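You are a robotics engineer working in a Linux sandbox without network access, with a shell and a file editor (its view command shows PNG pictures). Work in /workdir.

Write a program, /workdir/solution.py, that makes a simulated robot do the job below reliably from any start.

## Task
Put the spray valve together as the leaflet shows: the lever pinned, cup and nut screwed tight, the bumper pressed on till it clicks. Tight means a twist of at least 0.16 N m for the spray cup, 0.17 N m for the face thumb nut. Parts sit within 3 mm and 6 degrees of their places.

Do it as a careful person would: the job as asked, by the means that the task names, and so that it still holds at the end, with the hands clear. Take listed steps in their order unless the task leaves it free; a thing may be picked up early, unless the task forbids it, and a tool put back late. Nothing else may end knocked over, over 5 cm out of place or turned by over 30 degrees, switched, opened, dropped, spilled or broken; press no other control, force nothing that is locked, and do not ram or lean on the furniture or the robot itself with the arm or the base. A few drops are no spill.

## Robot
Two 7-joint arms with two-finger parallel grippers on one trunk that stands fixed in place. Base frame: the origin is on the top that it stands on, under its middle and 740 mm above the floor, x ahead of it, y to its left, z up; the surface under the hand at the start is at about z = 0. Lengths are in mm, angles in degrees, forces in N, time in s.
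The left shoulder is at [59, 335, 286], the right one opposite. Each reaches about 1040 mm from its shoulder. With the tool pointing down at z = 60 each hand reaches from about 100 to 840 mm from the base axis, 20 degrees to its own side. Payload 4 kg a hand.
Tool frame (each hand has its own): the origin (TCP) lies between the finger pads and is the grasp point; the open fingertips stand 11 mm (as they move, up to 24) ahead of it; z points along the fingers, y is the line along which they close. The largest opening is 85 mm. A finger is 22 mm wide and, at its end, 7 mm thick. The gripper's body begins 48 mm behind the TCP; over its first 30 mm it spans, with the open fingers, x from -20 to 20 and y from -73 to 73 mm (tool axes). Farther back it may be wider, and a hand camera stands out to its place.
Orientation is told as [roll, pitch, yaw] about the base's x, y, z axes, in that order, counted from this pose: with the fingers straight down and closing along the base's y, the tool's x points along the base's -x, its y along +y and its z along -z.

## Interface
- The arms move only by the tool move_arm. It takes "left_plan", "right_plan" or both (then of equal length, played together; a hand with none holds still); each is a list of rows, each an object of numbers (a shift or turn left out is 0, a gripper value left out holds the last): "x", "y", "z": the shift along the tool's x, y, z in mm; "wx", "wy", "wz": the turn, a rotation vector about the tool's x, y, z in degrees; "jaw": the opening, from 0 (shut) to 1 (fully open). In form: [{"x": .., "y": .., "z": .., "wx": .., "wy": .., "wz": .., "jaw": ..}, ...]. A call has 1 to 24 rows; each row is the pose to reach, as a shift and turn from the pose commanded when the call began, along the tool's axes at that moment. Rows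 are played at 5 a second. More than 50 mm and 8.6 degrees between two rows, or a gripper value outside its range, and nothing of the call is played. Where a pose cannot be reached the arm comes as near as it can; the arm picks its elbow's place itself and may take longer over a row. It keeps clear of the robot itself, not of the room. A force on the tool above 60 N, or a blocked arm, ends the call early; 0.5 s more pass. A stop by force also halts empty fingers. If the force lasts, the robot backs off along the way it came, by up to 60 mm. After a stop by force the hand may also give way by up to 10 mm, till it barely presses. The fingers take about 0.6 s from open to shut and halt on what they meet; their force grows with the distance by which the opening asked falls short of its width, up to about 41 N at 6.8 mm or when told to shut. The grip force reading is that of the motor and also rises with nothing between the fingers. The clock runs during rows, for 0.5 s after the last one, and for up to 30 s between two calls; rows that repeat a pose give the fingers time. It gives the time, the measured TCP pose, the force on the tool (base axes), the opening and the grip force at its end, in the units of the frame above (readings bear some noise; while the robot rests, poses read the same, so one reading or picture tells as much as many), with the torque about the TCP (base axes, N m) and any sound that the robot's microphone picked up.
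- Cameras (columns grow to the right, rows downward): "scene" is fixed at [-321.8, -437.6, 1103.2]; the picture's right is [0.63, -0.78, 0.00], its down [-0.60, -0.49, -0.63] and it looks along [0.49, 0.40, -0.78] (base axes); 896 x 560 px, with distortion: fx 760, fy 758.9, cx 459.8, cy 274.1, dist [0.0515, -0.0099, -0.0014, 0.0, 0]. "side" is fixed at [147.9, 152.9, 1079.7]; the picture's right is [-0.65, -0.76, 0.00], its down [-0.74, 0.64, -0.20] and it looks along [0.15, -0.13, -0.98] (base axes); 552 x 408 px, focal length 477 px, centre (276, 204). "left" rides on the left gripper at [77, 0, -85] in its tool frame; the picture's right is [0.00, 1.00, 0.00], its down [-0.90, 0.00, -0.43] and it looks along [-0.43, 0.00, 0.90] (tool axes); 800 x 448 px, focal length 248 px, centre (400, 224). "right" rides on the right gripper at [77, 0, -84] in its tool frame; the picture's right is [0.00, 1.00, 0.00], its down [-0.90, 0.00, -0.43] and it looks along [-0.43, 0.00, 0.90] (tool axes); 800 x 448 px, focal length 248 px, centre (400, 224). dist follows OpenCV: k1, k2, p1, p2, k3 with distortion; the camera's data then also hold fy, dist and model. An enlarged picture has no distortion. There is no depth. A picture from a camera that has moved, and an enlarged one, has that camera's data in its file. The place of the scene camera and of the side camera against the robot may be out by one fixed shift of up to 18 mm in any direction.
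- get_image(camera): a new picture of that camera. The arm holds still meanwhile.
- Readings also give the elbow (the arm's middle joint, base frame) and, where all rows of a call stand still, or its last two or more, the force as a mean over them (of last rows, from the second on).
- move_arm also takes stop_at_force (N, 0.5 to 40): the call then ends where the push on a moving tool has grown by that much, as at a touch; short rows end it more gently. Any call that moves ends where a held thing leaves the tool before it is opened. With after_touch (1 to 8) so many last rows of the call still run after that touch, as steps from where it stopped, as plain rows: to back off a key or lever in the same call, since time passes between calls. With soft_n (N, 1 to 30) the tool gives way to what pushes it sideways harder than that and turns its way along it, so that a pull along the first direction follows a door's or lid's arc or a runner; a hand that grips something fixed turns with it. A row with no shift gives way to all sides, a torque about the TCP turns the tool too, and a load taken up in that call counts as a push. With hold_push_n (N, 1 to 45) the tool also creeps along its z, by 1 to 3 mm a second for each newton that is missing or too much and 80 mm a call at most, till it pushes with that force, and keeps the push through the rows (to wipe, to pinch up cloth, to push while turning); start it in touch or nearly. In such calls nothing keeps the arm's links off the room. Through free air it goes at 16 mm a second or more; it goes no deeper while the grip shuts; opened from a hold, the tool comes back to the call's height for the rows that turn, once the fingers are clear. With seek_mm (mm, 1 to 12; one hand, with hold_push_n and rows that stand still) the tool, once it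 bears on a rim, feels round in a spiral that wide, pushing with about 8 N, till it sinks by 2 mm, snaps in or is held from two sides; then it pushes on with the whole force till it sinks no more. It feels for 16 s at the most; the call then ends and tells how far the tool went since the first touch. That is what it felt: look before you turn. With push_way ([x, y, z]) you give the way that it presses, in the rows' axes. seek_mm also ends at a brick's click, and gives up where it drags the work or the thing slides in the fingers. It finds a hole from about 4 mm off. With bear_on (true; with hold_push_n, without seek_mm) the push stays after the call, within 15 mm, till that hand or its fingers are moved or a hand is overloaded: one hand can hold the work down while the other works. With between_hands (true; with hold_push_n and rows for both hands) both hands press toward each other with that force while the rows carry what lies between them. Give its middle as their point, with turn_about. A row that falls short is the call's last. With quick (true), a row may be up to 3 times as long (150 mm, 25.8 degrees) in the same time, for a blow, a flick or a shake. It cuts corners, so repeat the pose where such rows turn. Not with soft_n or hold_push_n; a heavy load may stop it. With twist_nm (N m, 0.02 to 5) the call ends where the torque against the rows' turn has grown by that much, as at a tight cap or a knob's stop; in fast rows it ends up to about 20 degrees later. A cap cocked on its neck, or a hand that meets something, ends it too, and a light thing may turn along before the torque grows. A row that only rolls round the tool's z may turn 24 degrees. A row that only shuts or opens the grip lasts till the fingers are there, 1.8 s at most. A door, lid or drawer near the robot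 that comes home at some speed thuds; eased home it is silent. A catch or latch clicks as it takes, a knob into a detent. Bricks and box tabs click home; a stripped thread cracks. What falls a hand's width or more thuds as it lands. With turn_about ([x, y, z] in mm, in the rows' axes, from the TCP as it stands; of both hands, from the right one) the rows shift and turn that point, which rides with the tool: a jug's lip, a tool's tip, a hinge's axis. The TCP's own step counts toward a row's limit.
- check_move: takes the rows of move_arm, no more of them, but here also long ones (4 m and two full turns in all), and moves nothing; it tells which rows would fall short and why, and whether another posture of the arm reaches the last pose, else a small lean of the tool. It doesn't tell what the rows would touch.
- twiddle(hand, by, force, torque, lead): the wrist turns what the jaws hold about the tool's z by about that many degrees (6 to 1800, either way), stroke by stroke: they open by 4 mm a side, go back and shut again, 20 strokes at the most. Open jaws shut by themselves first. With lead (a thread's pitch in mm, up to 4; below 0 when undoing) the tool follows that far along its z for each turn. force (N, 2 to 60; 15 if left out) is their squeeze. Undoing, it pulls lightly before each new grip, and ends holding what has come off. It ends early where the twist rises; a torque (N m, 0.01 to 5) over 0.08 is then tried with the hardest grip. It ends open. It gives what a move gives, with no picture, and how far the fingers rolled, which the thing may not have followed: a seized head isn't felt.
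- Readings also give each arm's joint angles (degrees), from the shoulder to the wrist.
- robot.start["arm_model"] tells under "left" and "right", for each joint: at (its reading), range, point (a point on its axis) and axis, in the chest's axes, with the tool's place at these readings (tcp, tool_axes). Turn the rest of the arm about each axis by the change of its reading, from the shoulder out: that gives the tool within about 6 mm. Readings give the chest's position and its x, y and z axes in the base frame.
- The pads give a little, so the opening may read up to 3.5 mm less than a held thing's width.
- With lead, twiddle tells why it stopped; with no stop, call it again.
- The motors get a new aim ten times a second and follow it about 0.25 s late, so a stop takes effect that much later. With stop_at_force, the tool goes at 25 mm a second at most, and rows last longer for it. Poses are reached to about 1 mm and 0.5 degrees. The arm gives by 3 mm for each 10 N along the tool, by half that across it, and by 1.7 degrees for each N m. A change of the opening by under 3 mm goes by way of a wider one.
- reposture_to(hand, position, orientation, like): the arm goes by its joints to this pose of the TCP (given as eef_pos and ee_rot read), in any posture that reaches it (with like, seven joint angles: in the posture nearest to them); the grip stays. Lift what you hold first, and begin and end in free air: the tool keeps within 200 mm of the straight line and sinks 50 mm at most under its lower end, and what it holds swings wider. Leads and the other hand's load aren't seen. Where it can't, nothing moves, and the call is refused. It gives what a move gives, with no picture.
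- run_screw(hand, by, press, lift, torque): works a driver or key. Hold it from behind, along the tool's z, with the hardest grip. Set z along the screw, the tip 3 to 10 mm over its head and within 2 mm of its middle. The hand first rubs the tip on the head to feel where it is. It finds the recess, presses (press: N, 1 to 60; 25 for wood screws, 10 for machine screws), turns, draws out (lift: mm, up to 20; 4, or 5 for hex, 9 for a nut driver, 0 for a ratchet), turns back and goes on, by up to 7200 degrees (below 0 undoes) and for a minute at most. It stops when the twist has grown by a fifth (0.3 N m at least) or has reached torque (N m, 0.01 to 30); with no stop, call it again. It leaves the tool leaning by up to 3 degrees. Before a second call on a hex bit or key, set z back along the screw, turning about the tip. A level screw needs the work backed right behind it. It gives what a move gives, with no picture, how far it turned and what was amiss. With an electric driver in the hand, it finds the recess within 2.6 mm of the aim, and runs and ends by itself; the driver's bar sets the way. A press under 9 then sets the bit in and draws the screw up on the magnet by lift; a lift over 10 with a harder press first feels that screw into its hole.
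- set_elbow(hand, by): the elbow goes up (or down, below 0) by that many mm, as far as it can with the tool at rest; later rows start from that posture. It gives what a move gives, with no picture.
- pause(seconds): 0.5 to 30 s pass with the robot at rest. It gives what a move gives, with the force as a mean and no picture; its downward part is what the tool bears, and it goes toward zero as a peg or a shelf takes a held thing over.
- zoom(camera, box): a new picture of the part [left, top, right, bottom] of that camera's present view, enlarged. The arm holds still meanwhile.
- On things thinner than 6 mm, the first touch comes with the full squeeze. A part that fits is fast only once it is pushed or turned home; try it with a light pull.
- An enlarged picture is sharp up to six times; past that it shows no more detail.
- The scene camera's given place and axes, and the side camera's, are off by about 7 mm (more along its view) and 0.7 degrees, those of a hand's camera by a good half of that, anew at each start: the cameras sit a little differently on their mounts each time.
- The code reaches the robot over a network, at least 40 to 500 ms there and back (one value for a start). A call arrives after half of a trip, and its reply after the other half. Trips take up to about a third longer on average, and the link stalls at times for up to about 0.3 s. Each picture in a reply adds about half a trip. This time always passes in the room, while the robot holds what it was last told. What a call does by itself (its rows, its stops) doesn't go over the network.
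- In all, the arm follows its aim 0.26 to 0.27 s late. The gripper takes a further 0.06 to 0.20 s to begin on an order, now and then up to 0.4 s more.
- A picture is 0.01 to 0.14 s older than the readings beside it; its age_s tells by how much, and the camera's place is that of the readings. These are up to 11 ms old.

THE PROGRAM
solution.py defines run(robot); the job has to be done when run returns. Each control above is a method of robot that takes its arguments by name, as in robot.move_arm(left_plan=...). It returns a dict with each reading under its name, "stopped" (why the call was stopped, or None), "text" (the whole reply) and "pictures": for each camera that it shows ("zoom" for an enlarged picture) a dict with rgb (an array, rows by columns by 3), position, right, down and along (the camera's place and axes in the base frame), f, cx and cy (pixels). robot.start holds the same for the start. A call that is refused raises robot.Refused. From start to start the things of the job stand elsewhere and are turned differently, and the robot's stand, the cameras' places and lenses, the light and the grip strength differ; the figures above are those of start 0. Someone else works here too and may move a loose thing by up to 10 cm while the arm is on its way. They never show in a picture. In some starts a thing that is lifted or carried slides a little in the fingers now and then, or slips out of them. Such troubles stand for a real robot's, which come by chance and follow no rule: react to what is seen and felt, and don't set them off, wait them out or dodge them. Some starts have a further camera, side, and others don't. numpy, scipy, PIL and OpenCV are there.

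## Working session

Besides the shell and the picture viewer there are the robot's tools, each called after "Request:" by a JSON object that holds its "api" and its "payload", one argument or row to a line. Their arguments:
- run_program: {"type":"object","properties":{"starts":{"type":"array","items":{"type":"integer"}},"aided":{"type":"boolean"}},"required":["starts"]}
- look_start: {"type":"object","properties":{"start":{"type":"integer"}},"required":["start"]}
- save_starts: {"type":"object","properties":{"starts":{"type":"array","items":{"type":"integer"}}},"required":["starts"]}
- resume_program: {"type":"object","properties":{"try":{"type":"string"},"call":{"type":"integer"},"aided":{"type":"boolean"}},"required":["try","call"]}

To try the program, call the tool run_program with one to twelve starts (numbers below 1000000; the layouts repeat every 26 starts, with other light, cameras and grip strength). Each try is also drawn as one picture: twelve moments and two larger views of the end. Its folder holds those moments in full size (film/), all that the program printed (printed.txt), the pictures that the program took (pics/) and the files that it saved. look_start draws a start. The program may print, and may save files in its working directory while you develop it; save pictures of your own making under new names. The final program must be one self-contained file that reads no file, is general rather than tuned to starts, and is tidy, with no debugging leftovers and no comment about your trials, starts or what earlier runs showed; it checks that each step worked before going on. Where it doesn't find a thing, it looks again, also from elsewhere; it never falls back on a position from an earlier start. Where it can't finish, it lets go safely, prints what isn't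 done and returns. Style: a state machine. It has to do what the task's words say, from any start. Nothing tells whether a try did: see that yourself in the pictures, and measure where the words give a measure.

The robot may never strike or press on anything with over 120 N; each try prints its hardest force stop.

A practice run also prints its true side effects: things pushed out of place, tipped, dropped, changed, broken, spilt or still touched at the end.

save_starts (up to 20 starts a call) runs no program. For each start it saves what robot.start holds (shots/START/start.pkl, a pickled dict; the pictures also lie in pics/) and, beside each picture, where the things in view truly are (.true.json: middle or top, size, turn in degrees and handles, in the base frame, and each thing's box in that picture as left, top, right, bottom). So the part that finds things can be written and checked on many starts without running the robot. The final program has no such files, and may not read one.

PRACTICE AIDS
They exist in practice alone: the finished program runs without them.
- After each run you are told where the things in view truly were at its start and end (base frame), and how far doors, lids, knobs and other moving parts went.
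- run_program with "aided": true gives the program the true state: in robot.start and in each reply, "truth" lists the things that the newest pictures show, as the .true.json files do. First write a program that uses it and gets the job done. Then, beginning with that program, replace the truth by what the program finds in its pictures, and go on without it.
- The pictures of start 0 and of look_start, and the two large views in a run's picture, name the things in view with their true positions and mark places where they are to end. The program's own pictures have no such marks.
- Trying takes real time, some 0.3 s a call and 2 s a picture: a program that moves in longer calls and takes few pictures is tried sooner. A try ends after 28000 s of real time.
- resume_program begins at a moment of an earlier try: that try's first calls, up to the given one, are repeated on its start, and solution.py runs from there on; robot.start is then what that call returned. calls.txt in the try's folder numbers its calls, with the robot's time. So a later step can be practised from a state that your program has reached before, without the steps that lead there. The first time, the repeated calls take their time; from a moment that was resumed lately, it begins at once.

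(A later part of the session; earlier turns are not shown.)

```bash
cd /workdir; cat src/f_shapes.py src/g_fitting.py
```

```text
# ------------------------------------------------------------------ shapes
# A shape is a list of pieces, each a flat outline that is either turned on a lathe or drawn out to a prism.

ALONG_X, ALONG_Y = turn(Y, 90.0) @ turn(Z, 90.0), turn(X, -90.0) @ turn(Z, -90.0)


class Piece:
    """Something with edges to be seen, which also hides what lies behind it."""
    GRID = 8.0
    paint = "plain"

    def __init__(self, outline, T, weight):
        self.outline, self.pose, self.weight = np.array(outline, float), T, weight
        self.inverse = inverse(T)
        self.origin = self.outline.min(0) - 1.0
        self.mask = np.zeros(((np.ptp(self.outline, axis=0) + 2.0) * self.GRID).astype(int)[::-1], np.uint8)
        cv2.fillPoly(self.mask, [np.round((self.outline - self.origin) * self.GRID).astype(np.int32)], 1)
        self.mask = cv2.erode(self.mask, np.ones((3, 3), np.uint8))

    def within(self, u, v):
        columns = np.clip((u - self.origin[0]) * self.GRID + 0.5, 0, self.mask.shape[1] - 1).astype(int)
        rows = np.clip((v - self.origin[1]) * self.GRID + 0.5, 0, self.mask.shape[0] - 1).astype(int)
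        return self.mask[rows, columns] > 0

    @staticmethod
    def stroke(a, b, spacing):
        count = int(norm(b - a) / spacing) + 1
        return np.hstack([a + np.outer((np.arange(count) + 0.5) / count, b - a), np.tile(unit(b - a), (count, 1))])


class Lathe(Piece):
    """Rows of (radius, z, weight of the edge there) turned about z; the last row joins the first."""

    def __init__(self, rows, T=np.eye(4), weight=1.0):
        self.rows = np.array(rows, float)
        super().__init__(np.where(self.rows[:, :2] * [1, 0] + [0, 1] == 0, -1.0, self.rows[:, :2]), T, weight)

    def holds(self, p):
        return self.within(np.hypot(p[..., 0], p[..., 1]), p[..., 2])

    def edges(self, eye, spacing):
        for (r, z, weight), (r2, z2, _) in zip(self.rows, np.roll(self.rows, -1, 0)):
            if r > 0:
                a = np.linspace(0, 2 * np.pi, int(2 * np.pi * r / spacing) + 8, endpoint=False)
                yield np.stack([r * np.cos(a), r * np.sin(a), z + 0 * a, -np.sin(a), np.cos(a), 0 * a], 1), weight
            if min(r, r2) > 0 and z2 - z > 1.5 and self.weight > 0:
                graze = (r + (eye[2] - z) * (r2 - r) / (z2 - z)) / max(np.hypot(*eye[:2]), 1e-6)
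                for side in (-1, 1) if abs(graze) < 0.9 else ():
                    out = heading(bearing(eye) + side * np.degrees(np.arccos(graze)))
                    yield self.stroke(r * out + z * Z, r2 * out + z2 * Z, spacing), self.weight


class Hoop(Lathe):
    """A ring of round wire."""

    def __init__(self, radius, wire):
        super().__init__([(radius + wire * heading(a)[0], wire * heading(a)[1], 0) for a in range(0, 360, 30)])
        self.radius, self.wire = radius, wire

    def edges(self, eye, spacing):
        out = np.array([heading(a) for a in np.arange(0, 360, np.degrees(spacing / self.radius))])
        along = np.cross(Z, out)
        aside = unit(np.cross(along, eye - self.radius * out))
        return ((np.hstack([self.radius * out + side * self.wire * aside, along]), 1.0) for side in (-1, 1))


class Prism(Piece):
    """An outline in x and y drawn out from one z to another."""

    def __init__(self, outline, first, last, T=np.eye(4), weight=1.0):
        super().__init__(outline, T, weight)
        self.ends = first, last

    def holds(self, p):
        return self.within(p[..., 0], p[..., 1]) & (p[..., 2] > self.ends[0] + 0.15) & (p[..., 2] < self.ends[1] - 0.15)

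    def edges(self, eye, spacing):
        corners = np.hstack([self.outline, np.zeros((len(self.outline), 1))])
        for before, a, b in zip(np.roll(corners, 1, 0), corners, np.roll(corners, -1, 0)) if self.weight > 0 else ():
            for z in self.ends:
                yield self.stroke(a + z * Z, b + z * Z, spacing), self.weight
            if angle_between(a - before, b - a) > 35.0:
                yield self.stroke(a + self.ends[0] * Z, a + self.ends[1] * Z, spacing), self.weight


class Wire(Piece):
    """Bare edges, each given by its two ends."""

    def __init__(self, ends):
        self.ends = np.array(ends, float).reshape(-1, 2, 3)
        super().__init__(self.ends.reshape(-1, 3)[:, :2], np.eye(4), 1.0)

    def holds(self, p):
        return np.zeros(p.shape[:-1], bool)

    def edges(self, eye, spacing):
        return ((self.stroke(a, b, spacing), 1.0) for a, b in self.ends)


def brick(low, high, T=np.eye(4), weight=1.0):
    return Prism([low[:2], (high[0], low[1]), high[:2], (low[0], high[1])], low[2], high[2], T, weight)


def polygon(sides, across):
    """A regular outline with a flat toward +x."""
    return [across / 2 / np.cos(np.pi / sides) * heading((k + 0.5) * 360.0 / sides)[:2] for k in range(sides)]


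def tube(inner, outer, first, last, T=np.eye(4), weight=1.0):
    return Lathe([(inner, first, weight), (outer, first, weight), (outer, last, weight), (inner, last, weight)], T, weight)


def painted(paint, piece):
    piece.paint = paint
    return piece


SIGHT_STEPS = np.cumsum(0.45 * 1.09 ** np.arange(44))


def hidden(points, eye, scenery):
    """Which points the eye cannot see; scenery: pairs of a shape and its pose."""
    reach = np.linalg.norm(eye - points, axis=1)[:, None, None]
    steps = points[:, None] + np.minimum(SIGHT_STEPS[:, None], reach - 15.0) * unit(eye - points)[:, None]
    covered = np.zeros(len(points), bool)
    for shape, T in scenery:
        for piece in shape:
            covered |= piece.holds(carry(piece.inverse @ inverse(T), steps)).any(1)
    return covered


def contour(shape, T, view, spacing, scenery=()):
    """The edges of a shape that a view should show: points and directions in the shape's frame, weights, edge numbers."""
    found = []
    for piece in shape:
        for strokes, weight in piece.edges(carry(piece.inverse @ inverse(T), view.eye), spacing):
            found.append(np.hstack([carry(piece.pose, strokes[:, :3]), strokes[:, 3:] @ piece.pose[:3, :3].T,
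                                    np.tile([weight, len(found)], (len(strokes), 1))]))
    found = np.vstack(found)
    found = found[(found[:, 6] > 0) & view.contains(view.project(carry(T, found[:, :3])), 4.0)]
    found = found[~hidden(carry(T, found[:, :3]), view.eye, [(shape, T), *scenery])]
    return found[:, :3], found[:, 3:6], found[:, 6], found[:, 7].astype(int)


# ----------------------------------------------------------------- fitting

class Edges:
    """The edges of a picture at about one scale (in pixels)."""
    BINS = 8

    def __init__(self, rgb, blur):
        lab = cv2.cvtColor(rgb.astype(np.float32) / 255.0, cv2.COLOR_RGB2Lab)
        lab[..., 0] *= 70.0 / max(float(np.percentile(lab[::4, ::4, 0], 90)), 35.0)
        smooth = cv2.GaussianBlur(lab, (0, 0), blur)
        gain = 2.5 * np.hypot(blur, 1.0) / 8.0
        self.slopes = [cv2.Sobel(smooth, cv2.CV_32F, *order, scale=gain) for order in ((1, 0), (0, 1))]

    @staticmethod
    def merit(contrast):
        return contrast ** 2 / (contrast ** 2 + 5.0 ** 2) * (0.7 + 0.3 * np.minimum(contrast / 30.0, 1.0))

    def across(self, pixels, normals, reach):
        """For each pixel, the offsets of the edges that cross its normal and their merits."""
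        offsets = np.arange(-reach - 1, reach + 2, dtype=float)
        places = pixels[:, None] + offsets[:, None] * normals[:, None]
        du, dv = (sample(slope, places) for slope in self.slopes)
        nu, nv = normals[:, None, :1], normals[:, None, 1:]
        strength, sideways = np.linalg.norm(du * nu + dv * nv, axis=2), np.linalg.norm(dv * nu - du * nv, axis=2)
        low, middle, high = strength[:, :-2], strength[:, 1:-1], strength[:, 2:]
        peak = (middle >= low) & (middle > high) & (middle > 1.5 * sideways[:, 1:-1])
        fine = 0.5 * (high - low) / np.maximum(2 * middle - low - high, 1e-6)
        return offsets[1:-1] + np.clip(fine, -0.5, 0.5), self.merit(middle) * peak

    def nearness(self, spread):
        """For each direction of a normal, a map that is high near edges of that direction."""
        du, dv = self.slopes
        uu, uv, vv = (du * du).sum(2), (du * dv).sum(2), (dv * dv).sum(2)
        angle = 0.5 * np.arctan2(2 * uv, uu - vv)
        strength = np.sqrt(0.5 * (uu + vv + np.hypot(2 * uv, uu - vv)))
        u, v = np.meshgrid(*(np.arange(n, dtype=np.float32) for n in strength.shape[::-1]))
        beside = [cv2.remap(strength, u + s * np.cos(angle), v + s * np.sin(angle), cv2.INTER_LINEAR) for s in (-1, 1)]
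        ridge = self.merit(strength) * (strength >= np.maximum(*beside))
        size = 2 * int(round(spread / 2)) + 1
        maps = []
        for k in range(self.BINS):
            fitting = ridge * (np.abs(np.cos(angle - np.pi * k / self.BINS)) > np.cos(np.radians(20.0)))
            grown = cv2.dilate(fitting.astype(np.float32), cv2.getStructuringElement(cv2.MORPH_ELLIPSE, (size, size)))
            maps.append(cv2.GaussianBlur(grown, (0, 0), 0.3 * spread + 0.3))
        return np.array(maps)


def nudged(T, frame, amounts):
    """T shifted (first three amounts) and turned (last three) in the axes of frame, about its origin."""
    return frame @ placed(turn(amounts[3:]), amounts[:3]) @ inverse(frame) @ T


def scale_at(view, point):
    """Pixels for each mm at a point."""
    return view.focal[0] / max((point - view.eye) @ view.pose[:3, 2], 20.0)


def normals_of(view, points, directions):
    pixels = view.project(points)
    along = view.project(points + 0.05 * directions) - pixels
    return pixels, unit(along)[:, ::-1] * [1, -1]


def pixel_rates(view, points, frame):
    """How the points' pixels move with each of the six amounts of nudged()."""
    pixels = view.project(points)
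    return np.stack([(view.project(carry(nudged(np.eye(4), frame, 0.05 * e), points)) - pixels) / 0.05
                     for e in np.eye(6)], -1)


class Fit:
    """A shape laid onto some views. spans: how far it may be off, in the six amounts of nudged()."""

    def __init__(self, shape, T, views, spans, frame=None, scenery=(), grain=0.25):
        self.shape, self.views, self.scenery = shape, views, scenery
        self.start, self.frame = T, T if frame is None else frame
        self.spans, self.amounts = np.array(spans, float), np.zeros(6)
        self.size = max(np.ptp(piece.outline, axis=0).max() for piece in shape)
        self.scales = [scale_at(view, self.frame[:3, 3]) for view in views]
        self.grains = [max(grain * scale, 1.0) for scale in self.scales]
        self.edges = [Edges(view.rgb, np.clip(0.4 * g, 0.8, 2.5)) for view, g in zip(views, self.grains)]
        tries = [self.refine(amounts) for amounts in self.search()]
        self.support, self.amounts, self.shares = max(tries, key=lambda t: t[0] - 0.02 * self.strain(t[1]))
        self.pose = nudged(T, self.frame, self.amounts)

    def strain(self, amounts):
        return np.sum((amounts / np.maximum(self.spans, 1e-6)) ** 2, -1)

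    def contours(self, T, coarse=1.0):
        return [contour(self.shape, T, view, coarse * max(self.size / 60.0, 3.0 / scale),
                        [*self.scenery, *fingers_in(view)]) for view, scale in zip(self.views, self.scales)]

    def search(self):
        """The few most promising amounts within the spans."""
        looks = []
        for view, (points, directions, weights, _) in zip(self.views, self.contours(self.start, 1.6)):
            points = carry(self.start, points)
            pixels, normals = normals_of(view, points, directions @ self.start[:3, :3].T)
            bins = np.round(np.arctan2(normals[:, 1], normals[:, 0]) / np.pi * Edges.BINS).astype(int) % Edges.BINS
            looks.append((pixels, pixel_rates(view, points, self.frame), bins, weights))
        rates = np.vstack([look[1].reshape(-1, 6) / g for look, g in zip(looks, self.grains)])
        if len(rates) < 16:
            return [self.amounts]
        _, sizes, modes = np.linalg.svd(rates * self.spans / np.sqrt(len(rates) / 2), full_matrices=False)
        spread = 1.5
        while np.prod(2 * np.floor(1.1 * sizes / spread) + 1) > 5000:
            spread *= 1.15
        axes = [spread / size * np.arange(-n, n + 1) for size, n in zip(sizes + 1e-9, np.floor(1.1 * sizes / spread))]
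        grid = np.stack(np.meshgrid(*axes, indexing="ij"), -1)
        amounts = grid.reshape(-1, 6) @ modes * self.spans
        scores, total = np.zeros(len(amounts)), sum(look[3].sum() for look in looks)
        for view, edges, g, (pixels, rates, bins, weights) in zip(self.views, self.edges, self.grains, looks):
            maps = edges.nearness(spread * g)
            places = np.clip(pixels + np.tensordot(amounts, rates, (1, 2)) + 0.5, 0, view.size - 1).astype(int)
            scores += maps[bins, places[..., 1], places[..., 0]] @ weights / total
        scores = (scores - 0.02 * self.strain(amounts)).reshape(grid.shape[:-1])
        peaks = np.flatnonzero(scores == ndimage.maximum_filter(scores, 3, mode="nearest"))
        self.spread = spread
        return amounts[peaks[np.argsort(-scores.ravel()[peaks])[:3]]]

    def refine(self, amounts):
        """Pull the contour onto the nearest edges; gives the support, the amounts and each view's support."""
        amounts, spread = amounts.copy(), getattr(self, "spread", 1.5)
        for stage, slack in enumerate(np.geomspace(max(spread, 1.5), 0.8, 4)):
            T = nudged(self.start, self.frame, amounts)
            if stage in (0, 2):
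                contours = self.contours(T)
            rates, offsets, merits, weights, owners = [], [], [], [], []
            for index, (view, edges, g) in enumerate(zip(self.views, self.edges, self.grains)):
                points, directions, weight, _ = contours[index]
                points = carry(T, points)
                pixels, normals = normals_of(view, points, directions @ T[:3, :3].T)
                offset, merit = edges.across(pixels, normals, int(3 * slack * max(self.grains)) + 1)
                rates.append(np.einsum("nk,nkj->nj", normals, pixel_rates(view, points, self.frame)) / g)
                offsets.append(offset / g), merits.append(merit), weights.append(weight)
                owners.append(np.full(len(points), index))
            rates, offsets, merits, weights, owners = map(np.concatenate, (rates, offsets, merits, weights, owners))
            if len(rates) < 8:
                return 0.0, amounts, np.zeros(len(self.views))
            step, each = np.zeros(6), np.arange(len(rates))
            for _ in range(5):
                pulls = merits * np.exp(-0.5 * ((offsets - (rates @ step)[:, None]) / slack) ** 2)
                best = pulls.argmax(1)
                pull = pulls[each, best] * weights * (40.0 / weights.sum() / slack ** 2)
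                stiffness = 1.0 / np.maximum(self.spans, 1e-6) ** 2
                step = np.linalg.solve(rates.T @ (rates * pull[:, None]) + np.diag(stiffness),
                                       rates.T @ (pull * offsets[each, best]) - stiffness * amounts)
            amounts += step
        held = pulls[each, best] * weights
        shares = [held[owners == k].sum() / max(weights[owners == k].sum(), 1e-6) for k in range(len(self.views))]
        return float(held.sum() / weights.sum()), amounts, np.array(shares)


def fingers_in(view):
    """The fingers of the hand that took a view, as scenery."""
    if view.opening is None:
        return []
    tip = tip_reach(view.opening)
    return [(FINGER, view.tool @ turn(Z, side) @ shift(0.0, view.opening / 2, tip)) for side in (0.0, 180.0)]


FINGER = [Prism([(-0.3, 0.5), (9, 0.5), (9, -5), (14, -9), (16, -30), (36, -50), (36, -75), (-0.3, -75)], -11.8, 11.8, ALONG_X)]

GRIPPER_EDGES = np.array([
    [11.0, -49.2, -1.7, 11.0, -49.21, -25.62], [10.83, -44.19, 5.36, 10.85, -44.22, -25.6],
    [9.23, -50.43, 10.12, 9.45, -44.44, 9.76], [-11.0, -42.65, 6.01, -11.0, -42.65, -25.57],
    [-11.97, -45.77, -25.56, -12.07, -42.95, -25.45], [9.89, -14.81, -48.14, 9.91, -7.7, -48.14],
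    [9.88, -7.02, -48.37, 9.96, -0.67, -50.12], [6.8, -56.2, -11.12, 6.64, -56.34, -22.52],
    [6.84, -48.5, -26.16, 6.61, -44.7, -25.97], [6.73, -54.3, 4.66, 6.41, -56.4, 0.46]])


def mount_error(view):
    """How a hand's camera sits on its mount, from a view of its own open gripper; with the fit's support."""
    gripper = [Wire([GRIPPER_EDGES, GRIPPER_EDGES * [1, -1, 1, 1, -1, 1]])]
    tool = view.given @ inverse(MOUNT)
    frame = placed(view.given, tool[:3, 3])
    rough = max((Fit(gripper, nudged(tool, frame, np.array([0, 0, depth, 0, 0, 0.0])), [view], [6, 10, 3, 0.3, 0.3, 0.3],
                     frame, grain=0.5) for depth in range(-15, 16, 5)), key=lambda fit: fit.support)
    fine = Fit(gripper, rough.pose, [view], [1.5, 1.5, 3, 1, 1, 1], frame, grain=0.15)
    return inverse(view.given) @ tool @ inverse(fine.pose) @ view.given, fine.support
```

```bash
cd /workdir; cat src/h_parts.py src/i_finding.py
```

```text
# ------------------------------------------------------------------- parts

class Part:
    """A thing to be found. rests: the ways it can lie, as turns of its frame; the first is the usual one."""

    def __init__(self, name, shape, rests=(np.eye(4),), round_about=None, levels=(0.0, 4.0), yaws=(-180.0, 180.0)):
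        self.name, self.shape, self.round_about, self.levels, self.yaws = name, shape, round_about, levels, yaws
        self.outlines = [carry(piece.pose, np.vstack([strokes[:, :3] for strokes, _ in piece.edges(1e4 * Z, 4.0)]))
                         for piece in shape]
        self.skin, self.hulls = np.vstack(self.outlines), self.outlines
        self.low, self.high = self.skin.min(0), self.skin.max(0)
        self.middle = (self.low + self.high) / 2
        self.radius = float(np.linalg.norm(self.skin - self.middle, axis=1).max())
        self.rests = [raised(R, -self.foot(R)) for R in rests]

    def foot(self, T):
        return float(carry(T, self.skin)[:, 2].min())

    def centre(self, T):
        return carry(T, self.middle)

    def has_yaw(self, T):
        """Whether turning it about the vertical changes its look."""
        return self.round_about is None or abs(T[2, :3] @ self.round_about) < 0.9

    def solids(self, T):
        if self.round_about is Z:
            return [post(T, self.high[0], self.low[2], self.high[2])]
        return [block(T, outline.min(0), outline.max(0)) for outline in self.outlines]


def bar(a, b, width, height, weight=1.0):
    a, b = np.array(a), np.array(b)
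    aside = unit(b - a)[::-1] * [-1, 1] * width / 2
    return Prism([a - aside, b - aside, b + aside, a + aside], -height / 2, height / 2, weight=weight)


def sheet_lines(*lines):
    return Wire([carry(shift(z=5.0) @ turn(Y, 30.0), [(0, a, b), (0, c, d)]) for a, b, c, d in lines])


HINGE, BORE, SPIGOT_TOP = np.array([38.0, 0.0, 158.0]), np.array([26.0, 0.0, 131.3]), 179.8
LEVER_EYE = shift(52.4, 9.2)
UPRIGHT, UPSIDE_DOWN, LYING = np.eye(4), turn(Y, 180.0), turn(Y, 90.0)

LEAFLET = Part("leaflet", [sheet_lines(
    (-210, -1, 210, -1), (-200, 5, 200, 5), (-200, 94, 200, 94), *((y, 5, y, 94) for y in (-200, -41, 120, 200)),
    (-163, 10, -77, 10), (-163, 81, -77, 81), (-163, 10, -163, 81), (-77, 10, -77, 81))], levels=(4.0,), yaws=(-12.0, 12.0))
LEAFLET.hulls = [np.array([(x, y, z) for x, z in ((0, 0), (155, 270)) for y in (-210, 210)])]
TRAY = Part("tray", [painted("grey", brick([-170, -130, 0], [170, 130, 13]))], levels=(0.0,), yaws=(-90.0, 90.0))
BODY = Part("valve body", [
    brick([-74.5, -59.8, 0], [74.5, 59.8, 18.5]),
    painted("black", Lathe([(0, 28, 0), (14.8, 28, 0.3), (14.8, 115, 0), (0, 115, 0)])),
    brick([-14.5, -14.5, 115], [1, 14.5, 147], weight=0.2), brick([-14.5, -14.5, 147], [14.5, 14.5, 156.5], weight=0.2),
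    Lathe([(9, 156, 0), (13.4, 156, 0), (13.4, 168, 0.5), (9, 168, 0)], weight=0.5),
    painted("brass", Lathe([(7.1, 166, 0), (10.9, 166, 0), (10.9, 168, 1), (10.9, 179.3, 1.5), (7.1, 179.7, 1.5)], weight=1.5)),
    Lathe([(7.2, 2, 0), (14.9, 2, 0), (14.9, 25.3, 1), (7.2, 25.7, 1)], shift(z=BORE[2]) @ ALONG_X),
    *(tube(3.8, 7.7, y, y + 3.6, shift(*HINGE) @ ALONG_Y) for y in (-12.3, 8.7)),
    *(brick([14, y, 151.8], [32, y + 3.6, 164.2], weight=0.6) for y in (-12.3, 8.7))], levels=(0.0,))
RING = Part("hold-open ring", [Hoop(39.4, 2.3)], round_about=Z, levels=(0.0, 12.0))
CARTRIDGE = Part("valve cartridge", [
    Lathe([(0, -18, 0), (3.8, -18, 0.5), (4.5, -17.3, 0), (4.5, -12, 0), (0, -12, 0)], ALONG_X, 0.6),
    painted("brass", Prism(polygon(6, 18.0), -12, -4, ALONG_X @ turn(Z, 30.0))),
    painted("brass", Lathe([(0, -4, 0), (6.9, -4, 0.5), (6.9, 7.8, 0.7), (6.9, 9.7, 0.7), (6.9, 17, 0), (5.9, 18, 1),
                            (0, 18, 0)], ALONG_X))], round_about=X, levels=(0.0, 10.0))
PIN = Part("pivot pin", [
    painted("black", Prism(polygon(8, 15.5), -23.7, -6, ALONG_X)),
    Lathe([(0, -6, 0), (3, -6, 0.5), (3, 21, 0), (1.85, 24.1, 1), (0, 24.1, 0)], ALONG_X)], round_about=X, levels=(0.0, 10.0))
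LEVER = Part("squeeze lever", [
    painted("green", bar((-59.9, -12.6), (-9.9, -8.7), 9.7, 15.4)), bar((-9.9, -8.7), (16.1, 3.5), 4.3, 14.0, 0.7),
    bar((16.1, 3.5), (49.3, 4.0), 4.3, 14.0, 0.7), tube(3.2, 8.0, -7.5, 7.5, LEVER_EYE)],
    (UPRIGHT, turn(X, 180.0)), levels=(0.0, 12.0))
STRAINER = Part("mesh strainer", [
    painted("brass", tube(0, 6.5, 0, 1.8, weight=0.5)), Lathe([(5.5, 1.8, 0), (6.3, 1.8, 0.1), (6.3, 11.7, 0), (5.5, 11.7, 0)]),
    painted("brass", Lathe([(5, 11.7, 0), (6.55, 11.7, 0.3), (6.55, 13.4, 1), (5, 13.4, 1)]))], (UPRIGHT, LYING, UPSIDE_DOWN), Z)
RESTRICTOR = Part("flow restrictor", [painted("orange", tube(1.5, 6.5, 0, 9.6))], (UPRIGHT, LYING), Z)
CUP = Part("spray cup", [
    Lathe([(11.5, 0, 0.5), (15, 0, 0.5), (15, 12.4, 0), (26.85, 12.4, 0.5), (26.85, 15.3, 1), (24, 15.3, 0), (24, 27.5, 1),
           (21.15, 27.5, 1), (21.15, 18.6, 0.4), (0, 18.6, 0), (0, 12, 0), (11.5, 12, 0)]),
    painted("brass", Lathe([(0, 18.6, 0), (2.9, 18.6, 0), (2.9, 44.9, 1), (2.1, 45.7, 1), (0, 45.7, 0)]))], round_about=Z)
GASKET = Part("face gasket", [painted("red", tube(14, 19.95, 0, 5.3))], round_about=Z, levels=(0.0, 12.0))
FACE = Part("spray face", [painted("white", Lathe([(3.4, 0, 1), (19.85, 0, 0.5), (19.85, 11.2, 1), (3.4, 11.2, 2.5)]))],
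            (UPRIGHT, LYING), Z)
NUT = Part("face thumb nut", [painted("brass", Lathe([(3.3, 0, 1), (8, 0, 0.5), (8, 5.1, 0), (12, 5.1, 1), (12, 16, 1),
                                                      (3.3, 16, 1)]))], (UPRIGHT, LYING, UPSIDE_DOWN), Z)
BUMPER = Part("rubber bumper", [painted("green", tube(24.6, 29.0, 0, 21.5))], (UPRIGHT, LYING), Z)


# ----------------------------------------------------------------- finding

PAINTS = ("plain", "white", "grey", "black", "green", "red", "orange", "brass")


def paint_maps(rgb, whole=None):
    """For each paint, how much each pixel looks like it (0 to 1); whole: the picture that rgb is a piece of."""
    hue, saturation, value = cv2.split(cv2.cvtColor(cv2.blur(rgb, (2, 2)).astype(np.float32), cv2.COLOR_RGB2HSV))
    bright = np.percentile((rgb if whole is None else whole)[::6, ::6].max(2), 85)

    def ramp(x, nothing, full):
        return np.clip((x - nothing) / (full - nothing), 0.0, 1.0)

    def tint(first, last):
        return vivid * ramp(np.abs(wrap(hue - (first + last) / 2)), (last - first) / 2 + 4.0, (last - first) / 2)

    vivid = ramp(saturation, 0.28, 0.42) * ramp(value, 15.0, 30.0)
    plain = 1.0 - vivid
    return [plain, plain * ramp(value, 0.6 * bright, 0.8 * bright), plain * ramp(value, 0.8 * bright, 0.7 * bright),
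            plain * ramp(value, 90.0, 60.0), tint(125, 170), tint(-10, 10), tint(12, 27), tint(34, 64)]


def surface(part, T, eye, count=26):
    """Where sight lines on a grid over the part meet it, the paint there (-1 where they pass by) and their gaps to it."""
    centre = part.centre(T)
    along = unit(centre - eye)
    across = swing(Z, along)[:3, :2]
    flat = (carry(T, part.skin) - centre) @ across
    margin = 0.2 * np.ptp(flat, axis=0).min() + 2.0
    low, high = flat.min(0) - margin, flat.max(0) + margin
    step = np.sqrt(np.prod(high - low)) / count
    grid = np.stack(np.meshgrid(*(np.arange(a, b, step) for a, b in zip(low, high))), -1)
    targets = centre + grid.reshape(-1, 2) @ across.T
    depths = np.linspace(-part.radius, part.radius, int(np.clip(2.0 * part.radius, 30, 120)))
    steps = targets[:, None] + depths[:, None] * unit(targets - eye)[:, None]
    paints = np.full(steps.shape[:2], -1)
    for piece in part.shape:
        paints[piece.holds(carry(piece.inverse @ inverse(T), steps))] = PAINTS.index(piece.paint)
    each, first = np.arange(len(steps)), (paints >= 0).argmax(1)
    paints = paints[each, first]
    gaps = ndimage.distance_transform_edt(paints.reshape(grid.shape[:2]) < 0).ravel() * step
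    near = gaps <= max(margin, step)
    return np.where(paints[:, None] >= 0, steps[each, first], targets)[near], paints[near], gaps[near]


def paint_tests(paints, gaps):
    """Rows of (point, paint, weight): each paint should lie where the part shows it, a vivid one not beside it."""
    tests = []
    for paint in np.unique(paints[paints >= 0]):
        inside, beside = np.flatnonzero(paints == paint), np.flatnonzero(gaps > 1.0)
        share = 1.0 if paint == 0 else 2.0
        tests += [(k, paint, share / len(inside)) for k in inside]
        tests += [(k, paint, -share / len(beside)) for k in beside if PAINTS[paint] not in ("plain", "white")]
    tests = np.array(tests or [(0, 0, 1.0)])
    return tests[:, 0].astype(int), tests[:, 1].astype(int), tests[:, 2] / np.maximum(tests[:, 2], 0).sum()


def likeness(part, T, view, scenery=()):
    """How well a view's colours agree with the part at a pose (1 at best)."""
    points, paints, gaps = surface(part, T, view.eye)
    seen = view.contains(view.project(points)) & ~hidden(points, view.eye, [*scenery, *fingers_in(view)])
    if not np.any(paints[seen] >= 0):
        return 1.0 if np.all(paints < 0) else 0.0
    index, paint, weights = paint_tests(paints[seen], gaps[seen])
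    values = np.array([sample(image, view.project(points[seen])) for image in view.paints])
    return float(max(values[paint, index] @ weights, 0.0))


class Chart:
    """A view redrawn as if its camera had looked straight down, ready to be searched; pixel: its size on the table."""
    BORDER = 100

    def __init__(self, view, pixel):
        self.eye, self.pixel = view.eye, pixel
        corners = view.on_level(np.array([(0, 0), (0, 1), (1, 0), (1, 1)]) * view.size, 0.0)[:, :2]
        self.low = np.maximum(corners.min(0), self.eye[:2] - self.eye[2] * 1.1)
        high = np.minimum(corners.max(0), self.eye[:2] + self.eye[2] * 1.1)
        x, y = np.meshgrid(*(np.arange(a, b, pixel, dtype=np.float32) for a, b in zip(self.low, high)))
        pixels = view.project(np.stack([x, y, 0 * x], -1)).astype(np.float32)
        self.inside = view.contains(pixels)
        soft = cv2.GaussianBlur(view.rgb, (0, 0), max(0.4 * pixel * view.focal[0] / self.eye[2], 0.3))
        rgb = cv2.remap(soft, pixels, None, cv2.INTER_LINEAR, borderMode=cv2.BORDER_REPLICATE)
        maps = (*Edges(rgb, 0.8).nearness(3.0), *paint_maps(rgb))
        self.maps = np.array([np.pad(np.uint8(255.0 * m * self.inside), self.BORDER) for m in maps])

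    def template(self, part, T):
        """Points that stand for a part seen from above: on edges (with their normals), then on paints; their weights."""
        above = View({"position": part.centre(T) * [1, 1, 0] + self.eye[2] * Z, "right": X, "down": -Y, "along": -Z,
                      "f": 100.0, "cx": 200.0, "cy": 200.0, "rgb": np.zeros((400, 400, 3))})
        points, directions, weights, _ = contour(part.shape, T, above, part.radius / 25.0)
        keep = np.linspace(0, len(points) - 1, min(len(points), 72)).astype(int)
        normals = np.array([bearing(d) + 90.0 for d in directions[keep] @ T[:3, :3].T])
        spots, paints, gaps = surface(part, T, above.eye, 13)
        index, paint, shares = paint_tests(paints, gaps)
        weights = np.concatenate([weights[keep] / weights[keep].sum(), 0.6 * shares]) / 1.6 / 255.0
        return np.vstack([carry(T, points[keep]), spots[index]]), normals, Edges.BINS + paint, weights.astype(np.float32)

    def scan(self, part, rest, allowed, count=4):
        """The likeliest poses of a part that lies so, with scores; allowed tells of places whether it may be there."""
        rest = shift(*-part.centre(rest)[:2], np.mean(part.levels)) @ rest
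        points, normals, paints, weights = self.template(part, rest)
        gains = self.eye[2] / (self.eye[2] - points[:, 2:]) / self.pixel
        wanted = self.inside.copy()
        for paint in np.unique(paints[paints >= Edges.BINS + PAINTS.index("black")]):
            found = cv2.erode(self.maps[paint], np.ones((2, 2)))[self.BORDER:-self.BORDER, self.BORDER:-self.BORDER]
            wanted &= cv2.dilate(found, np.ones((2 * int(part.radius / self.pixel) + 1,) * 2)) > 128
        cells = np.argwhere(wanted[::2, ::2])
        places = self.eye[:2] + (self.low + 2 * self.pixel * cells[:, ::-1] - self.eye[:2]) / gains.mean() / self.pixel
        free = allowed(np.column_stack([places, np.full(len(places), part.centre(rest)[2])]))
        cells, places = cells[free], places[free]
        if not len(cells):
            return []
        yaws = np.arange(*part.yaws, np.degrees(2.5 * self.pixel / part.radius)) if part.has_yaw(rest) else [0.0]
        strides = np.array([1, self.maps.shape[2]])
        offsets = np.array([np.round(carry(turn(Z, yaw), points)[:, :2] * gains).astype(int) @ strides + self.maps[0].size
                            * np.concatenate([np.round((normals + yaw) / 180.0 * Edges.BINS).astype(int) % Edges.BINS, paints])
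                            for yaw in yaws])

        def rate(batch, some):
            bases = (batch[:, None] - self.eye[:2]) * gains[some] + (self.eye[:2] - self.low) / self.pixel + self.BORDER
            bases = np.round(bases).astype(int) @ strides
            return np.stack([self.maps.take(bases + offset[some], mode="clip").astype(np.float32) @ weights[some]
                             for offset in offsets], 1)

        rough = np.concatenate([rate(places[k:k + 2000], slice(0, None, 5)).max(1) for k in range(0, len(places), 2000)])
        shortlist = np.argsort(-rough)[:2500]
        scores, chosen = rate(places[shortlist], slice(None)), []
        for k in np.argsort(-scores.max(1))[:400]:
            T = shift(*places[shortlist[k]]) @ turn(Z, yaws[scores[k].argmax()]) @ rest
            if len(chosen) < count and all(norm(part.centre(T) - part.centre(U)) > 7.0 * self.pixel for _, U in chosen):
                chosen.append((float(scores[k].max()), T))
        return chosen


class Survey:
    """Some views of the table from above, in which parts are sought."""

    def __init__(self, views):
        self.views, self.charts = views, {}

    def candidates(self, part, rests, allowed, known):
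        """Rows of (score, view, pose), the best first; known: parts with their poses, which hide what is behind them."""
        pixel = 0.8 if part.radius < 22.0 or part.round_about is Z else 1.6 if part.radius < 100.0 else 3.2
        found = []
        for view in self.views:
            if (view, pixel) not in self.charts:
                self.charts[view, pixel] = Chart(view, pixel)
            covered = np.zeros(view.size[::-1], np.uint8)
            for other, T in known:
                for outline in other.hulls:
                    if other is part or carry(T, outline)[:, 2].max() > (20.0 if other.radius > 100.0 else 0.0):
                        cv2.fillConvexPoly(covered, cv2.convexHull(view.project(carry(T, outline)).astype(np.int32)), 1)

            def free(places):
                return allowed(places) & (sample(covered, view.project(places)) == 0)

            found += [(score, view, T) for rest in rests for score, T in self.charts[view, pixel].scan(part, rest, free)]
        return sorted(found, key=lambda row: -row[0]), pixel

    def find(self, part, allowed, known, rests=None):
        """The best sighting of a part: its merit, its pose and the view."""
        best = 0.0, None, None
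        found, pixel = self.candidates(part, rests or part.rests[:1], allowed, known)
        for score, view, T in found[:5]:
            if score < 0.8 * found[0][0]:
                break
            for yaw in (0.0, 180.0) if part.has_yaw(T) and np.ptp(part.yaws) > 180.0 else (0.0,):
                frame = shift(*part.centre(T))
                U = about(frame, turn(Z, yaw)) @ T
                spans = [2 * pixel, 2 * pixel, np.ptp(part.levels) / 2, 0, 0, part.has_yaw(T) * 150.0 * pixel / part.radius]
                window = view.around(carry(U, part.skin), 30)
                window.paints = paint_maps(window.rgb, view.rgb)
                fit = Fit(part.shape, U, [window], spans, frame, grain=max(0.6, 0.4 * pixel))
                merit = fit.support * likeness(part, fit.pose, window)
                best = max(best, (merit, fit.pose, view), key=lambda row: row[0])
        return best
```

```bash
cd /workdir; cat src/j_grips.py src/k_bench.py; cat tools/dev.py tools/mk.sh tools/pr.sh tools/last.sh; ls exp runs 2>/dev/null | head -80
```

```text
# ------------------------------------------------------------------- grips
# A grip is (penalty, the part's pose, the tool's pose in the part's frame, the opening to come with).

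WIDTHS = {BODY: 29.9, RING: 6.5, CARTRIDGE: 21.0, PIN: 15.6, LEVER: 9.9, STRAINER: 13.2, RESTRICTOR: 12.8, CUP: 53.3,
          GASKET: 38.8, FACE: 39.5, NUT: 24.3, BUMPER: 58.7}
# Where the fingertips stand above the foot of a round part, and how much higher they may.
TIP_HEIGHTS = {STRAINER: (7.5, 1.5), RESTRICTOR: (4.5, 1.0), CUP: (8.0, 2.5), GASKET: (2.3, 0.0), FACE: (6.0, 1.0),
               NUT: (6.5, 4.0), BUMPER: (7.0, 6.0)}
# What a part lies on in its tray, as corners of blocks round its middle.
CRADLES = {RING: [([-48, y - 3.5, 0], [48, y + 3.5, 12]) for y in (-18, 18)],
           GASKET: [([-27, y - 3, 0], [27, y + 3, 12]) for y in (-12, 12)],
           LEVER: [([x - 4, -30, 0], [x + 4, 30, 12]) for x in (-42, 38)],
           PIN: [([-30, -13, 0], [20, 13, 18])], CARTRIDGE: [([-8, -11, 0], [14, 11, 20])]}


def tip(part, x=0.0):
    """A point of the fingers' front edge while they hold a part."""
    return np.array([x, 0.0, tip_reach(WIDTHS[part])])


RING_GRIP = reaching(pointing(180.0, 45.0), tip(RING, -11.0), [0.0, 39.0, -8.3])
CARTRIDGE_GRIP = reaching(pointing(0.0, 35.0), tip(CARTRIDGE), [-12.0, 0.0, -6.0])
PIN_GRIP = reaching(pointing(0.0), tip(PIN), [-8.0, 0.0, -5.5])
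LEVER_GRIPS = [turn(X, 90.0 - 90.0 * side) @ reaching(pointing(4.5 * side), tip(LEVER), [-37.5, -10.8 * side, -6.0])
               for side in (1, -1)]
BODY_GRIPS = [placed(pointing(camera), 150.0 * Z) for camera in (0.0, 180.0)]


def working_grips(part, T):
    """The grips with which a part that lies so can be put straight into its place."""
    width = WIDTHS[part]
    if part is BODY:
        return [(0.0, T, Q, width + 25.0) for Q in BODY_GRIPS]
    if part is LEVER:
        side = int(T[2, 2] < 0)
        return [(15.0 * lift + penalty, T, raised(LEVER_GRIPS[side], lift * (1 - 2 * side)), width + gap)
                for lift in (0.0, 2.0, 4.0) for gap, penalty in ((14.0, 0.0), (7.0, 30.0))]
    if part.round_about is X:
        Q, lifts = (PIN_GRIP, (0.0, 1.5, 3.0)) if part is PIN else (CARTRIDGE_GRIP, (0.0, 2.0, 3.5, 5.0))
        return [(15.0 * lift + penalty, T, raised(Q, lift), width + gap)
                for lift in lifts for gap, penalty in ((13.0, 0.0), (7.0, 30.0))]
    if T[2, 2] < 0.9:
        return []
    if part is RING:
        return [(15.0 * lift, T @ turn(Z, yaw), raised(Q, lift), width + 7.5) for yaw in range(0, 360, 10)
                for Q in (RING_GRIP, mirrored(RING_GRIP)) for lift in (0.0, 2.0)]
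    height, spare = TIP_HEIGHTS[part]
    return [(15.0 * lift + 10.0 * abs(aside) + penalty, T @ turn(Z, yaw),
             reaching(pointing(0.0), tip(part, aside), (height + lift) * Z), width + gap)
            for yaw in range(0, 360, 10) for lift in np.unique([0.0, spare / 2, spare])
            for aside in ((0.0, -3.5, 3.5, -7.0, 7.0) if width < 20.0 else (0.0,)) for gap, penalty in ((16.0, 0.0), (7.0, 30.0))]


def moving_grips(part, T):
    """Further grips, which will do for moving a part to a better place."""
    grips = working_grips(part, T)
    if part in TIP_HEIGHTS and T[2, 2] > 0.9:
        height = min(TIP_HEIGHTS[part][0], 0.25 * part.high[2])
        for yaw, lean, lift in itertools.product(range(0, 360, 15), (15, -15, 30, -30, 45, -45), (0.0, 3.0)):
            corner = -11.0 * lean / 45.0
            rise = (11.0 - abs(corner)) * np.sin(np.radians(abs(lean)))
            grips.append((2.0 * abs(lean) + 15.0 * lift, T @ turn(Z, yaw),
                          reaching(pointing(0.0, lean), tip(part, corner), (height + rise + lift) * Z), WIDTHS[part] + 12.0))
    return grips


# --------------------------------------------------------------- the bench

LOOSE = (RING, LEVER, BUMPER, CUP, GASKET, FACE, CARTRIDGE, PIN, NUT, RESTRICTOR, STRAINER)
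HEAD = Part("valve head", BODY.shape[1:])
# Where the left hand looks from (x, y, z and its camera's bearing), in turn; the right one mirrors it.
STATIONS = ((300, 230, 470, 180), (400, 120, 430, 0), (200, 90, 380, -50), (480, 440, 440, 180), (290, 560, 400, 10))
SURE, DOUBTFUL = 0.3, 0.17


class Sighting:
    """A part laid onto some views, and how well it fits them."""

    def __init__(self, part, T, views, spans, frame=None, scenery=()):
        frame = shift(*part.centre(T)) if frame is None else frame
        fit = Fit(part.shape, T, views, spans, frame, scenery, np.clip(part.radius / 110.0, 0.25, 0.5))
        self.pose, self.support = fit.pose, fit.support
        self.merit = fit.support * np.mean([likeness(part, fit.pose, view, scenery) for view in views])


class Bench:
    """What is known of the things on the table."""

    def __init__(self, room, hands):
        self.room, self.hands = room, hands
        self.fixtures, self.places, self.fitted, self.mistakes = [], {}, {}, []

    @property
    def body(self):
        return self.places[BODY]

    def assembly(self):
        """The body and the parts on it, each with its pose."""
        return [(BODY, self.body), *((part, self.body @ T) for part, T in self.fitted.items())]

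    def in_hand(self):
        return [(hand.part, hand.pose @ hand.held) for hand in self.hands if hand.part]

    def scenery(self, *without):
        """What may hide a part near the body."""
        return [(part.shape, T) for part, T in self.assembly() + self.in_hand() if part not in without]

    def note(self, part, T):
        self.places[part] = T
        things = self.assembly() if part is BODY else [(part, T)]
        self.room.things[part.name] = [solid for thing, U in things for solid in thing.solids(U)]

    def forget(self, part):
        self.places.pop(part, None)
        self.room.things.pop(part.name, None)

    def note_fitted(self, part, T):
        self.forget(part)
        self.fitted[part] = T
        self.note(BODY, self.body)

    def tray_under(self, point):
        return next((T for part, T in self.fixtures if part is TRAY and np.all(np.abs(carry(inverse(T), point)[:2]) < [168, 128])), None)

    def note_cradle(self, part, T):
        tray = self.tray_under(T[:3, 3])
        if part in CRADLES and tray is not None and part.foot(T) > 7.0:
            frame = placed(tray if part.round_about is Z else T, T[:3, 3] * [1, 1, 0])
            self.room.things[part.name + " cradle"] = [block(frame, low, high) for low, high in CRADLES[part]]

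    # -- the whole table

    def views_from(self, station):
        views = []
        for hand in self.hands:
            T = placed(pointing(station[3]), station[:3])
            try:
                if station[1] < 200:
                    hand.other.make_way()
                hand.travel(T if hand.side == "left" else mirrored(T))
                views.append(hand.overlook())
            except Trouble as trouble:
                print(trouble)
        return views

    def find_fixtures(self, survey):
        for part, solids in ((LEAFLET, leaflet_solids), (TRAY, tray_solids), (TRAY, tray_solids)):
            if sum(other is part for other, _ in self.fixtures) < (2 if part is TRAY else 1):
                merit, T, _ = survey.find(part, self.within_reach, self.fixtures)
                if merit > 0.25:
                    self.fixtures.append((part, placed(T, T[:3, 3] * [1, 1, 0])))
                    self.room.things["%s %d" % (part.name, len(self.fixtures))] = solids(self.fixtures[-1][1])
        return len(self.fixtures) == 3

    @staticmethod
    def within_reach(places):
        return (places[:, 0] > -150.0) & (np.hypot(places[:, 0], places[:, 1]) < 900.0)

    def find_part(self, survey, part, known):
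        """The merit and the pose of a part's best sighting, set onto what it lies on."""
        def allowed(places):
            wrong = [np.linalg.norm(places[:, :2] - spot[:2], axis=1) < 6.0 for other, spot in self.mistakes if other is part]
            return self.within_reach(places) & (np.sum(wrong, axis=0) < 2)

        best = survey.find(part, allowed, known)
        if len(part.rests) > 1 and best[0] < 0.5:
            best = max(best, survey.find(part, allowed, known, part.rests[1:]), key=lambda row: row[0] - 0.05 * (row is not best))
        merit, T, view = best
        if T is None:
            return merit, T
        on_tray = part is not BODY and self.tray_under(T[:3, 3]) is not None
        sight = part.centre(T) - view.eye
        return merit, shift(*sight / sight[2] * ((part.levels[1] if on_tray else 0.0) - part.foot(T))) @ T

    def survey(self, needed):
        """Find all that lies about anew, from further stations too until the needed parts are found."""
        held = [part for part, _ in self.in_hand()]
        merits = {part: 0.0 for part in (BODY, *LOOSE) if part not in self.fitted and part not in held}
        for station in STATIONS:
            survey = Survey(self.views_from(station))
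            complete = self.find_fixtures(survey)
            for part in [part for part, merit in merits.items() if merit < SURE]:
                known = self.fixtures + self.in_hand() + (self.assembly() if merits.get(BODY, 0.0) >= SURE else [])
                known += [(other, self.places[other]) for other in LOOSE if merits.get(other, 0.0) >= SURE]
                merit, T = self.find_part(survey, part, known)
                if merit > max(merits[part], DOUBTFUL):
                    merits[part] = merit
                    self.note(part, T)
            if complete and all(merits.get(part, 1.0) >= SURE for part in needed):
                break
        for part in [part for part, merit in merits.items() if merit == 0.0]:
            self.forget(part)

    def free_spots(self, radius, without=()):
        """Places on the bare table with that much room round them, and the room that they have."""
        spots = np.array([(x, y, 8.0) for x in range(160, 601, 15) for y in range(-390, 391, 15)])
        rooms = clearance(spots[:, None], self.room.solids(("table", *without)), radius)
        return spots[rooms > 0] * [1, 1, 0], rooms[rooms > 0]

    # -- close up

    def sight(self, part, T, views, spans, frame=None, scenery=(), least=DOUBTFUL):
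        sighting = Sighting(part, T, views, spans, frame, scenery)
        if sighting.merit < least:
            raise Trouble("the %s is not seen where it should be" % part.name)
        return sighting.pose

    def sight_valve(self, views, top=HEAD, reach=4.0):
        """Set the body's place right by the look of its head, or of a part that is fast on it."""
        T = self.body @ self.fitted.get(top, np.eye(4))
        seen = self.sight(top, T, views, [reach, reach, 0, 0, 0, 3.0 * (top is HEAD)], shift(*self.body[:3, 3] + 160.0 * Z),
                          self.scenery(BODY if top is HEAD else top))
        self.note(BODY, seen @ inverse(T) @ self.body)

    def sight_held(self, hand, views):
        """Set right how the part lies in the fingers, in which it may have slid or turned."""
        part, T = hand.part, hand.pose @ hand.held
        frame, scenery = hand.pose @ shift(*tip(part) - 5.0 * Z), self.scenery(part) if BODY in self.places else ()
        swing_span = min(2.0, 90.0 / part.radius)
        best = Sighting(part, T, views, [0.7, 0.5, 0.7, 1.0, swing_span, 1.0], frame, scenery)
        for pitches, gain in (((0.0,), 1.1), ((-10.0, 10.0, -22.0, 22.0), 1.15)):
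            for pitch in pitches:
                wide = Sighting(part, about(frame, turn(Y, pitch)) @ T, views, [5, 1, 5, 2, 6, 2], frame, scenery)
                best = wide if wide.merit > gain * best.merit else best
            if best.merit > 0.35:
                break
        if best.merit < DOUBTFUL:
            raise Trouble("the %s is not seen in the fingers" % part.name)
        hand.held = inverse(hand.pose) @ best.pose


# ---- development aids (not part of the final program)
import time as _time
np.set_printoptions(suppress=True, precision=2, linewidth=220)
TRUTH = {}
_plain_call = Link.call
_count = [0]
VERBOSE = [True]


def _note_truth(reply):
    for t in reply.get("truth") or []:
        name = t["name"].split()[-1]
        if name == "tray":
            name = "trayL" if t["size"][2] > 15 else "trayR"
        TRUTH[name] = t


def _logged_call(self, name, **arguments):
    t0 = _time.time()
    _count[0] += 1
    try:
        reply = _plain_call(self, name, **arguments)
    except self.robot.Refused as e:
        print("#%d %s REFUSED %s" % (_count[0], name, e))
        raise
    _note_truth(reply)
    side = arguments.get("hand") or arguments.get("camera") or ("left" if "left_plan" in arguments else "right")
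    opts = {k: v for k, v in arguments.items() if not k.endswith("_plan") and k not in ("hand", "camera", "like", "box", "position", "orientation")}
    if name == "check_move":
        if side + " hand would fall short" in reply:
            print("#%d check %s: %s" % (_count[0], side, reply["text"][:400].replace("\n", " | ")))
    elif name in ("get_image", "zoom"):
        if VERBOSE[0]: print("#%d %s %s" % (_count[0], name, side))
    elif VERBOSE[0] or reply["stopped"]:
        if side not in ("left", "right"): side = "left"
        r = self.readings
        n = len(arguments.get(side + "_plan", []))
        print("#%d %s %s%s %s p=%s r=%s F=%s M=%s w=%.1f g=%.0f q=%s t=%.0f (%.1fs)%s" % (
            _count[0], name.replace("move_arm", "mv").replace("reposture_to", "rp"), side[0], n or "", opts or "", r[side + "_eef_pos"], r[side + "_ee_rot"], r[side + "_contact_force"], r[side + "_torque"],
            r[side + "_gripper_width"], r[side + "_grasp_force"], [int(q) for q in r[side + "_joint angles"]], r["time_s"], _time.time() - t0,
            " STOP: %s" % reply["stopped"].split("; the commanded")[0][:150] if reply["stopped"] else ""))
        known = ("time_s", "left_", "right_", "chest", "left joints", "right joints", "truth", "stops so far", "stopped in")
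        extra = [l for l in reply["text"].split("\n") if l.strip() and not l.startswith(known)]
        if extra: print("    TEXT:", " | ".join(extra)[:700])
    return reply


Link.call = _logged_call


def truth(name):
    return np.array(TRUTH[name]["centre"], float)


def body_truth():
    t = TRUTH["body"]
    return shift(t["centre"][0], t["centre"][1], 0) @ turn(Z, t["yaw"])


def tell(link, *names):
    link.call("get_image", camera="scene")
    B = body_truth()
    for n in names:
        t = TRUTH[n]
        print("TRUTH", n, t["centre"], "in body", carry(inverse(B), t["centre"]), "yaw", t["yaw"], "tilt", t["tilt"], t["foot_top_z"])


HE0 = {'left': np.array([-0.33, 1.55, 2.1, -0.04, -0.30, 0.0]), 'right': np.array([2.64, -5.3, -2.0, 0.04, 0.02, 0.16])}


def setup(robot, he=HE0):
    link = Link(robot)
    _note_truth(robot.start)
    room = Room()
    hands = Hand(link, room, "left"), Hand(link, room, "right")
    hands[0].other, hands[1].other = hands[1], hands[0]
    if he:
        for h in hands:
            h.correction = placed(turn(he[h.side][3:]), he[h.side][:3])
    return (link, *hands)


def down(position, camera, lean=0.0, toward=None):
    """Tool down with the camera toward a bearing; lean: the hand's back tips toward a bearing (default: the camera's)."""
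    T = turn(Z, camera + 180.0) @ DOWN
    toward = camera if toward is None else toward
    return placed(turn(heading(toward + 90.0), lean) @ T, position)


_plain_setup = setup


def setup(robot, he=HE0):
    if "arm_model" not in robot.start or "left" not in robot.start.get("pictures", {}):
        import pickle
        first = pickle.load(open("/workdir/shots/0/start.pkl", "rb"))
        merged = dict(robot.start)
        merged.setdefault("arm_model", first["arm_model"])
        merged["pictures"] = {c: robot.get_image(camera=c)["pictures"][c] for c in ("left", "right")}
        robot.start = merged
    return _plain_setup(robot, he)


def furnish(room, skip=()):
    for name, t in TRUTH.items():
        T = shift(t["centre"][0], t["centre"][1]) @ turn(Z, t["yaw"])
        room.things.pop(name, None)
        if name in skip:
            continue
        if name == "body":
            room.things[name] = body_solids(T)
        elif name.startswith("tray"):
            room.things[name] = tray_solids(T @ turn(Z, 90))
        elif name == "leaflet":
            room.things[name] = leaflet_solids(T @ turn(Z, 90) @ shift(-96))
        elif name == "lever":
            room.things[name] = [block(T, [-18, -61, 4], [18, 61, 28])] if t["centre"][2] < 40 else [block(T, [-18, -8, 40], [18, 8, 164])]
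        else:
            room.things[name] = [post(T, max(t["size"][0], t["size"][2] if t["tilt"] > 45 else 0) / 2, *t["foot_top_z"])]


def best_down(H, position, opening, without, bearings=range(0, 360, 15)):
    c = [(H.cost(down(position, b), opening, without, 1.0), b) for b in bearings]
    return min(x for x in c if x[0] is not None)[1]
#!/bin/bash
# usage: mk.sh experiment.py  -> solution.py made of src + dev + experiment
cd /workdir; cat src/[a-z]_*.py tools/dev.py "$@" > solution.py; python -m py_compile solution.py
#!/bin/bash
cd /workdir; d=$(ls -d runs/* | tail -1); echo $d $(tail -1 $d/calls.txt); grep -vE "get_image|^(time_s|left_|right_|chest|stops so|strokes|fingers rolled|stopped:)" $d/printed.txt | sed -e 's/, /,/g' -e "s/stopped in row \([0-9]*\) ([a-z]* hand): the force on the tool changed.*/row \1 force/" | cut -c1-${2:-260} | tail -${1:-80}
#!/bin/bash
# usage: last.sh N cols width : montage of the last N zooms of the newest run
cd /workdir; d=$(ls -d runs/* | tail -1); echo $d
python tools/montage.py tmp/m.png ${2:-3} ${3:-600} $(ls $d/pics/*_zoom.png | tail -$1)
exp:
common14.py
e1.py
e10.py
e11.py
e12.py
e13.py
e14.py
e15.py
e16.py
e17.py
e18.py
e19.py
e2.py
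e3.py
e4.py
e5.py
e6.py
e7.py
e8.py
e9.py

runs:
001_start0
003_start0
004_start0
005_start0
006_start0
007_start0
008_start0
008_start1
009_start0
010_start0
011_start0
012_start0
013_start0
014_start0
015_start0
016_start0
017_start0
018_start0
019_start0
020_start0
021_start0
022_start0
023_start0
024_start0
025_start0
026_start0
027_start0
028_start0
029_start0
030_start0
031_start0
032_start0
033_start0
034_start0
035_start0
036_start0
036_start1
036_start10
036_start11
036_start2
036_start3
036_start4
036_start5
036_start6
036_start7
036_start8
036_start9
```

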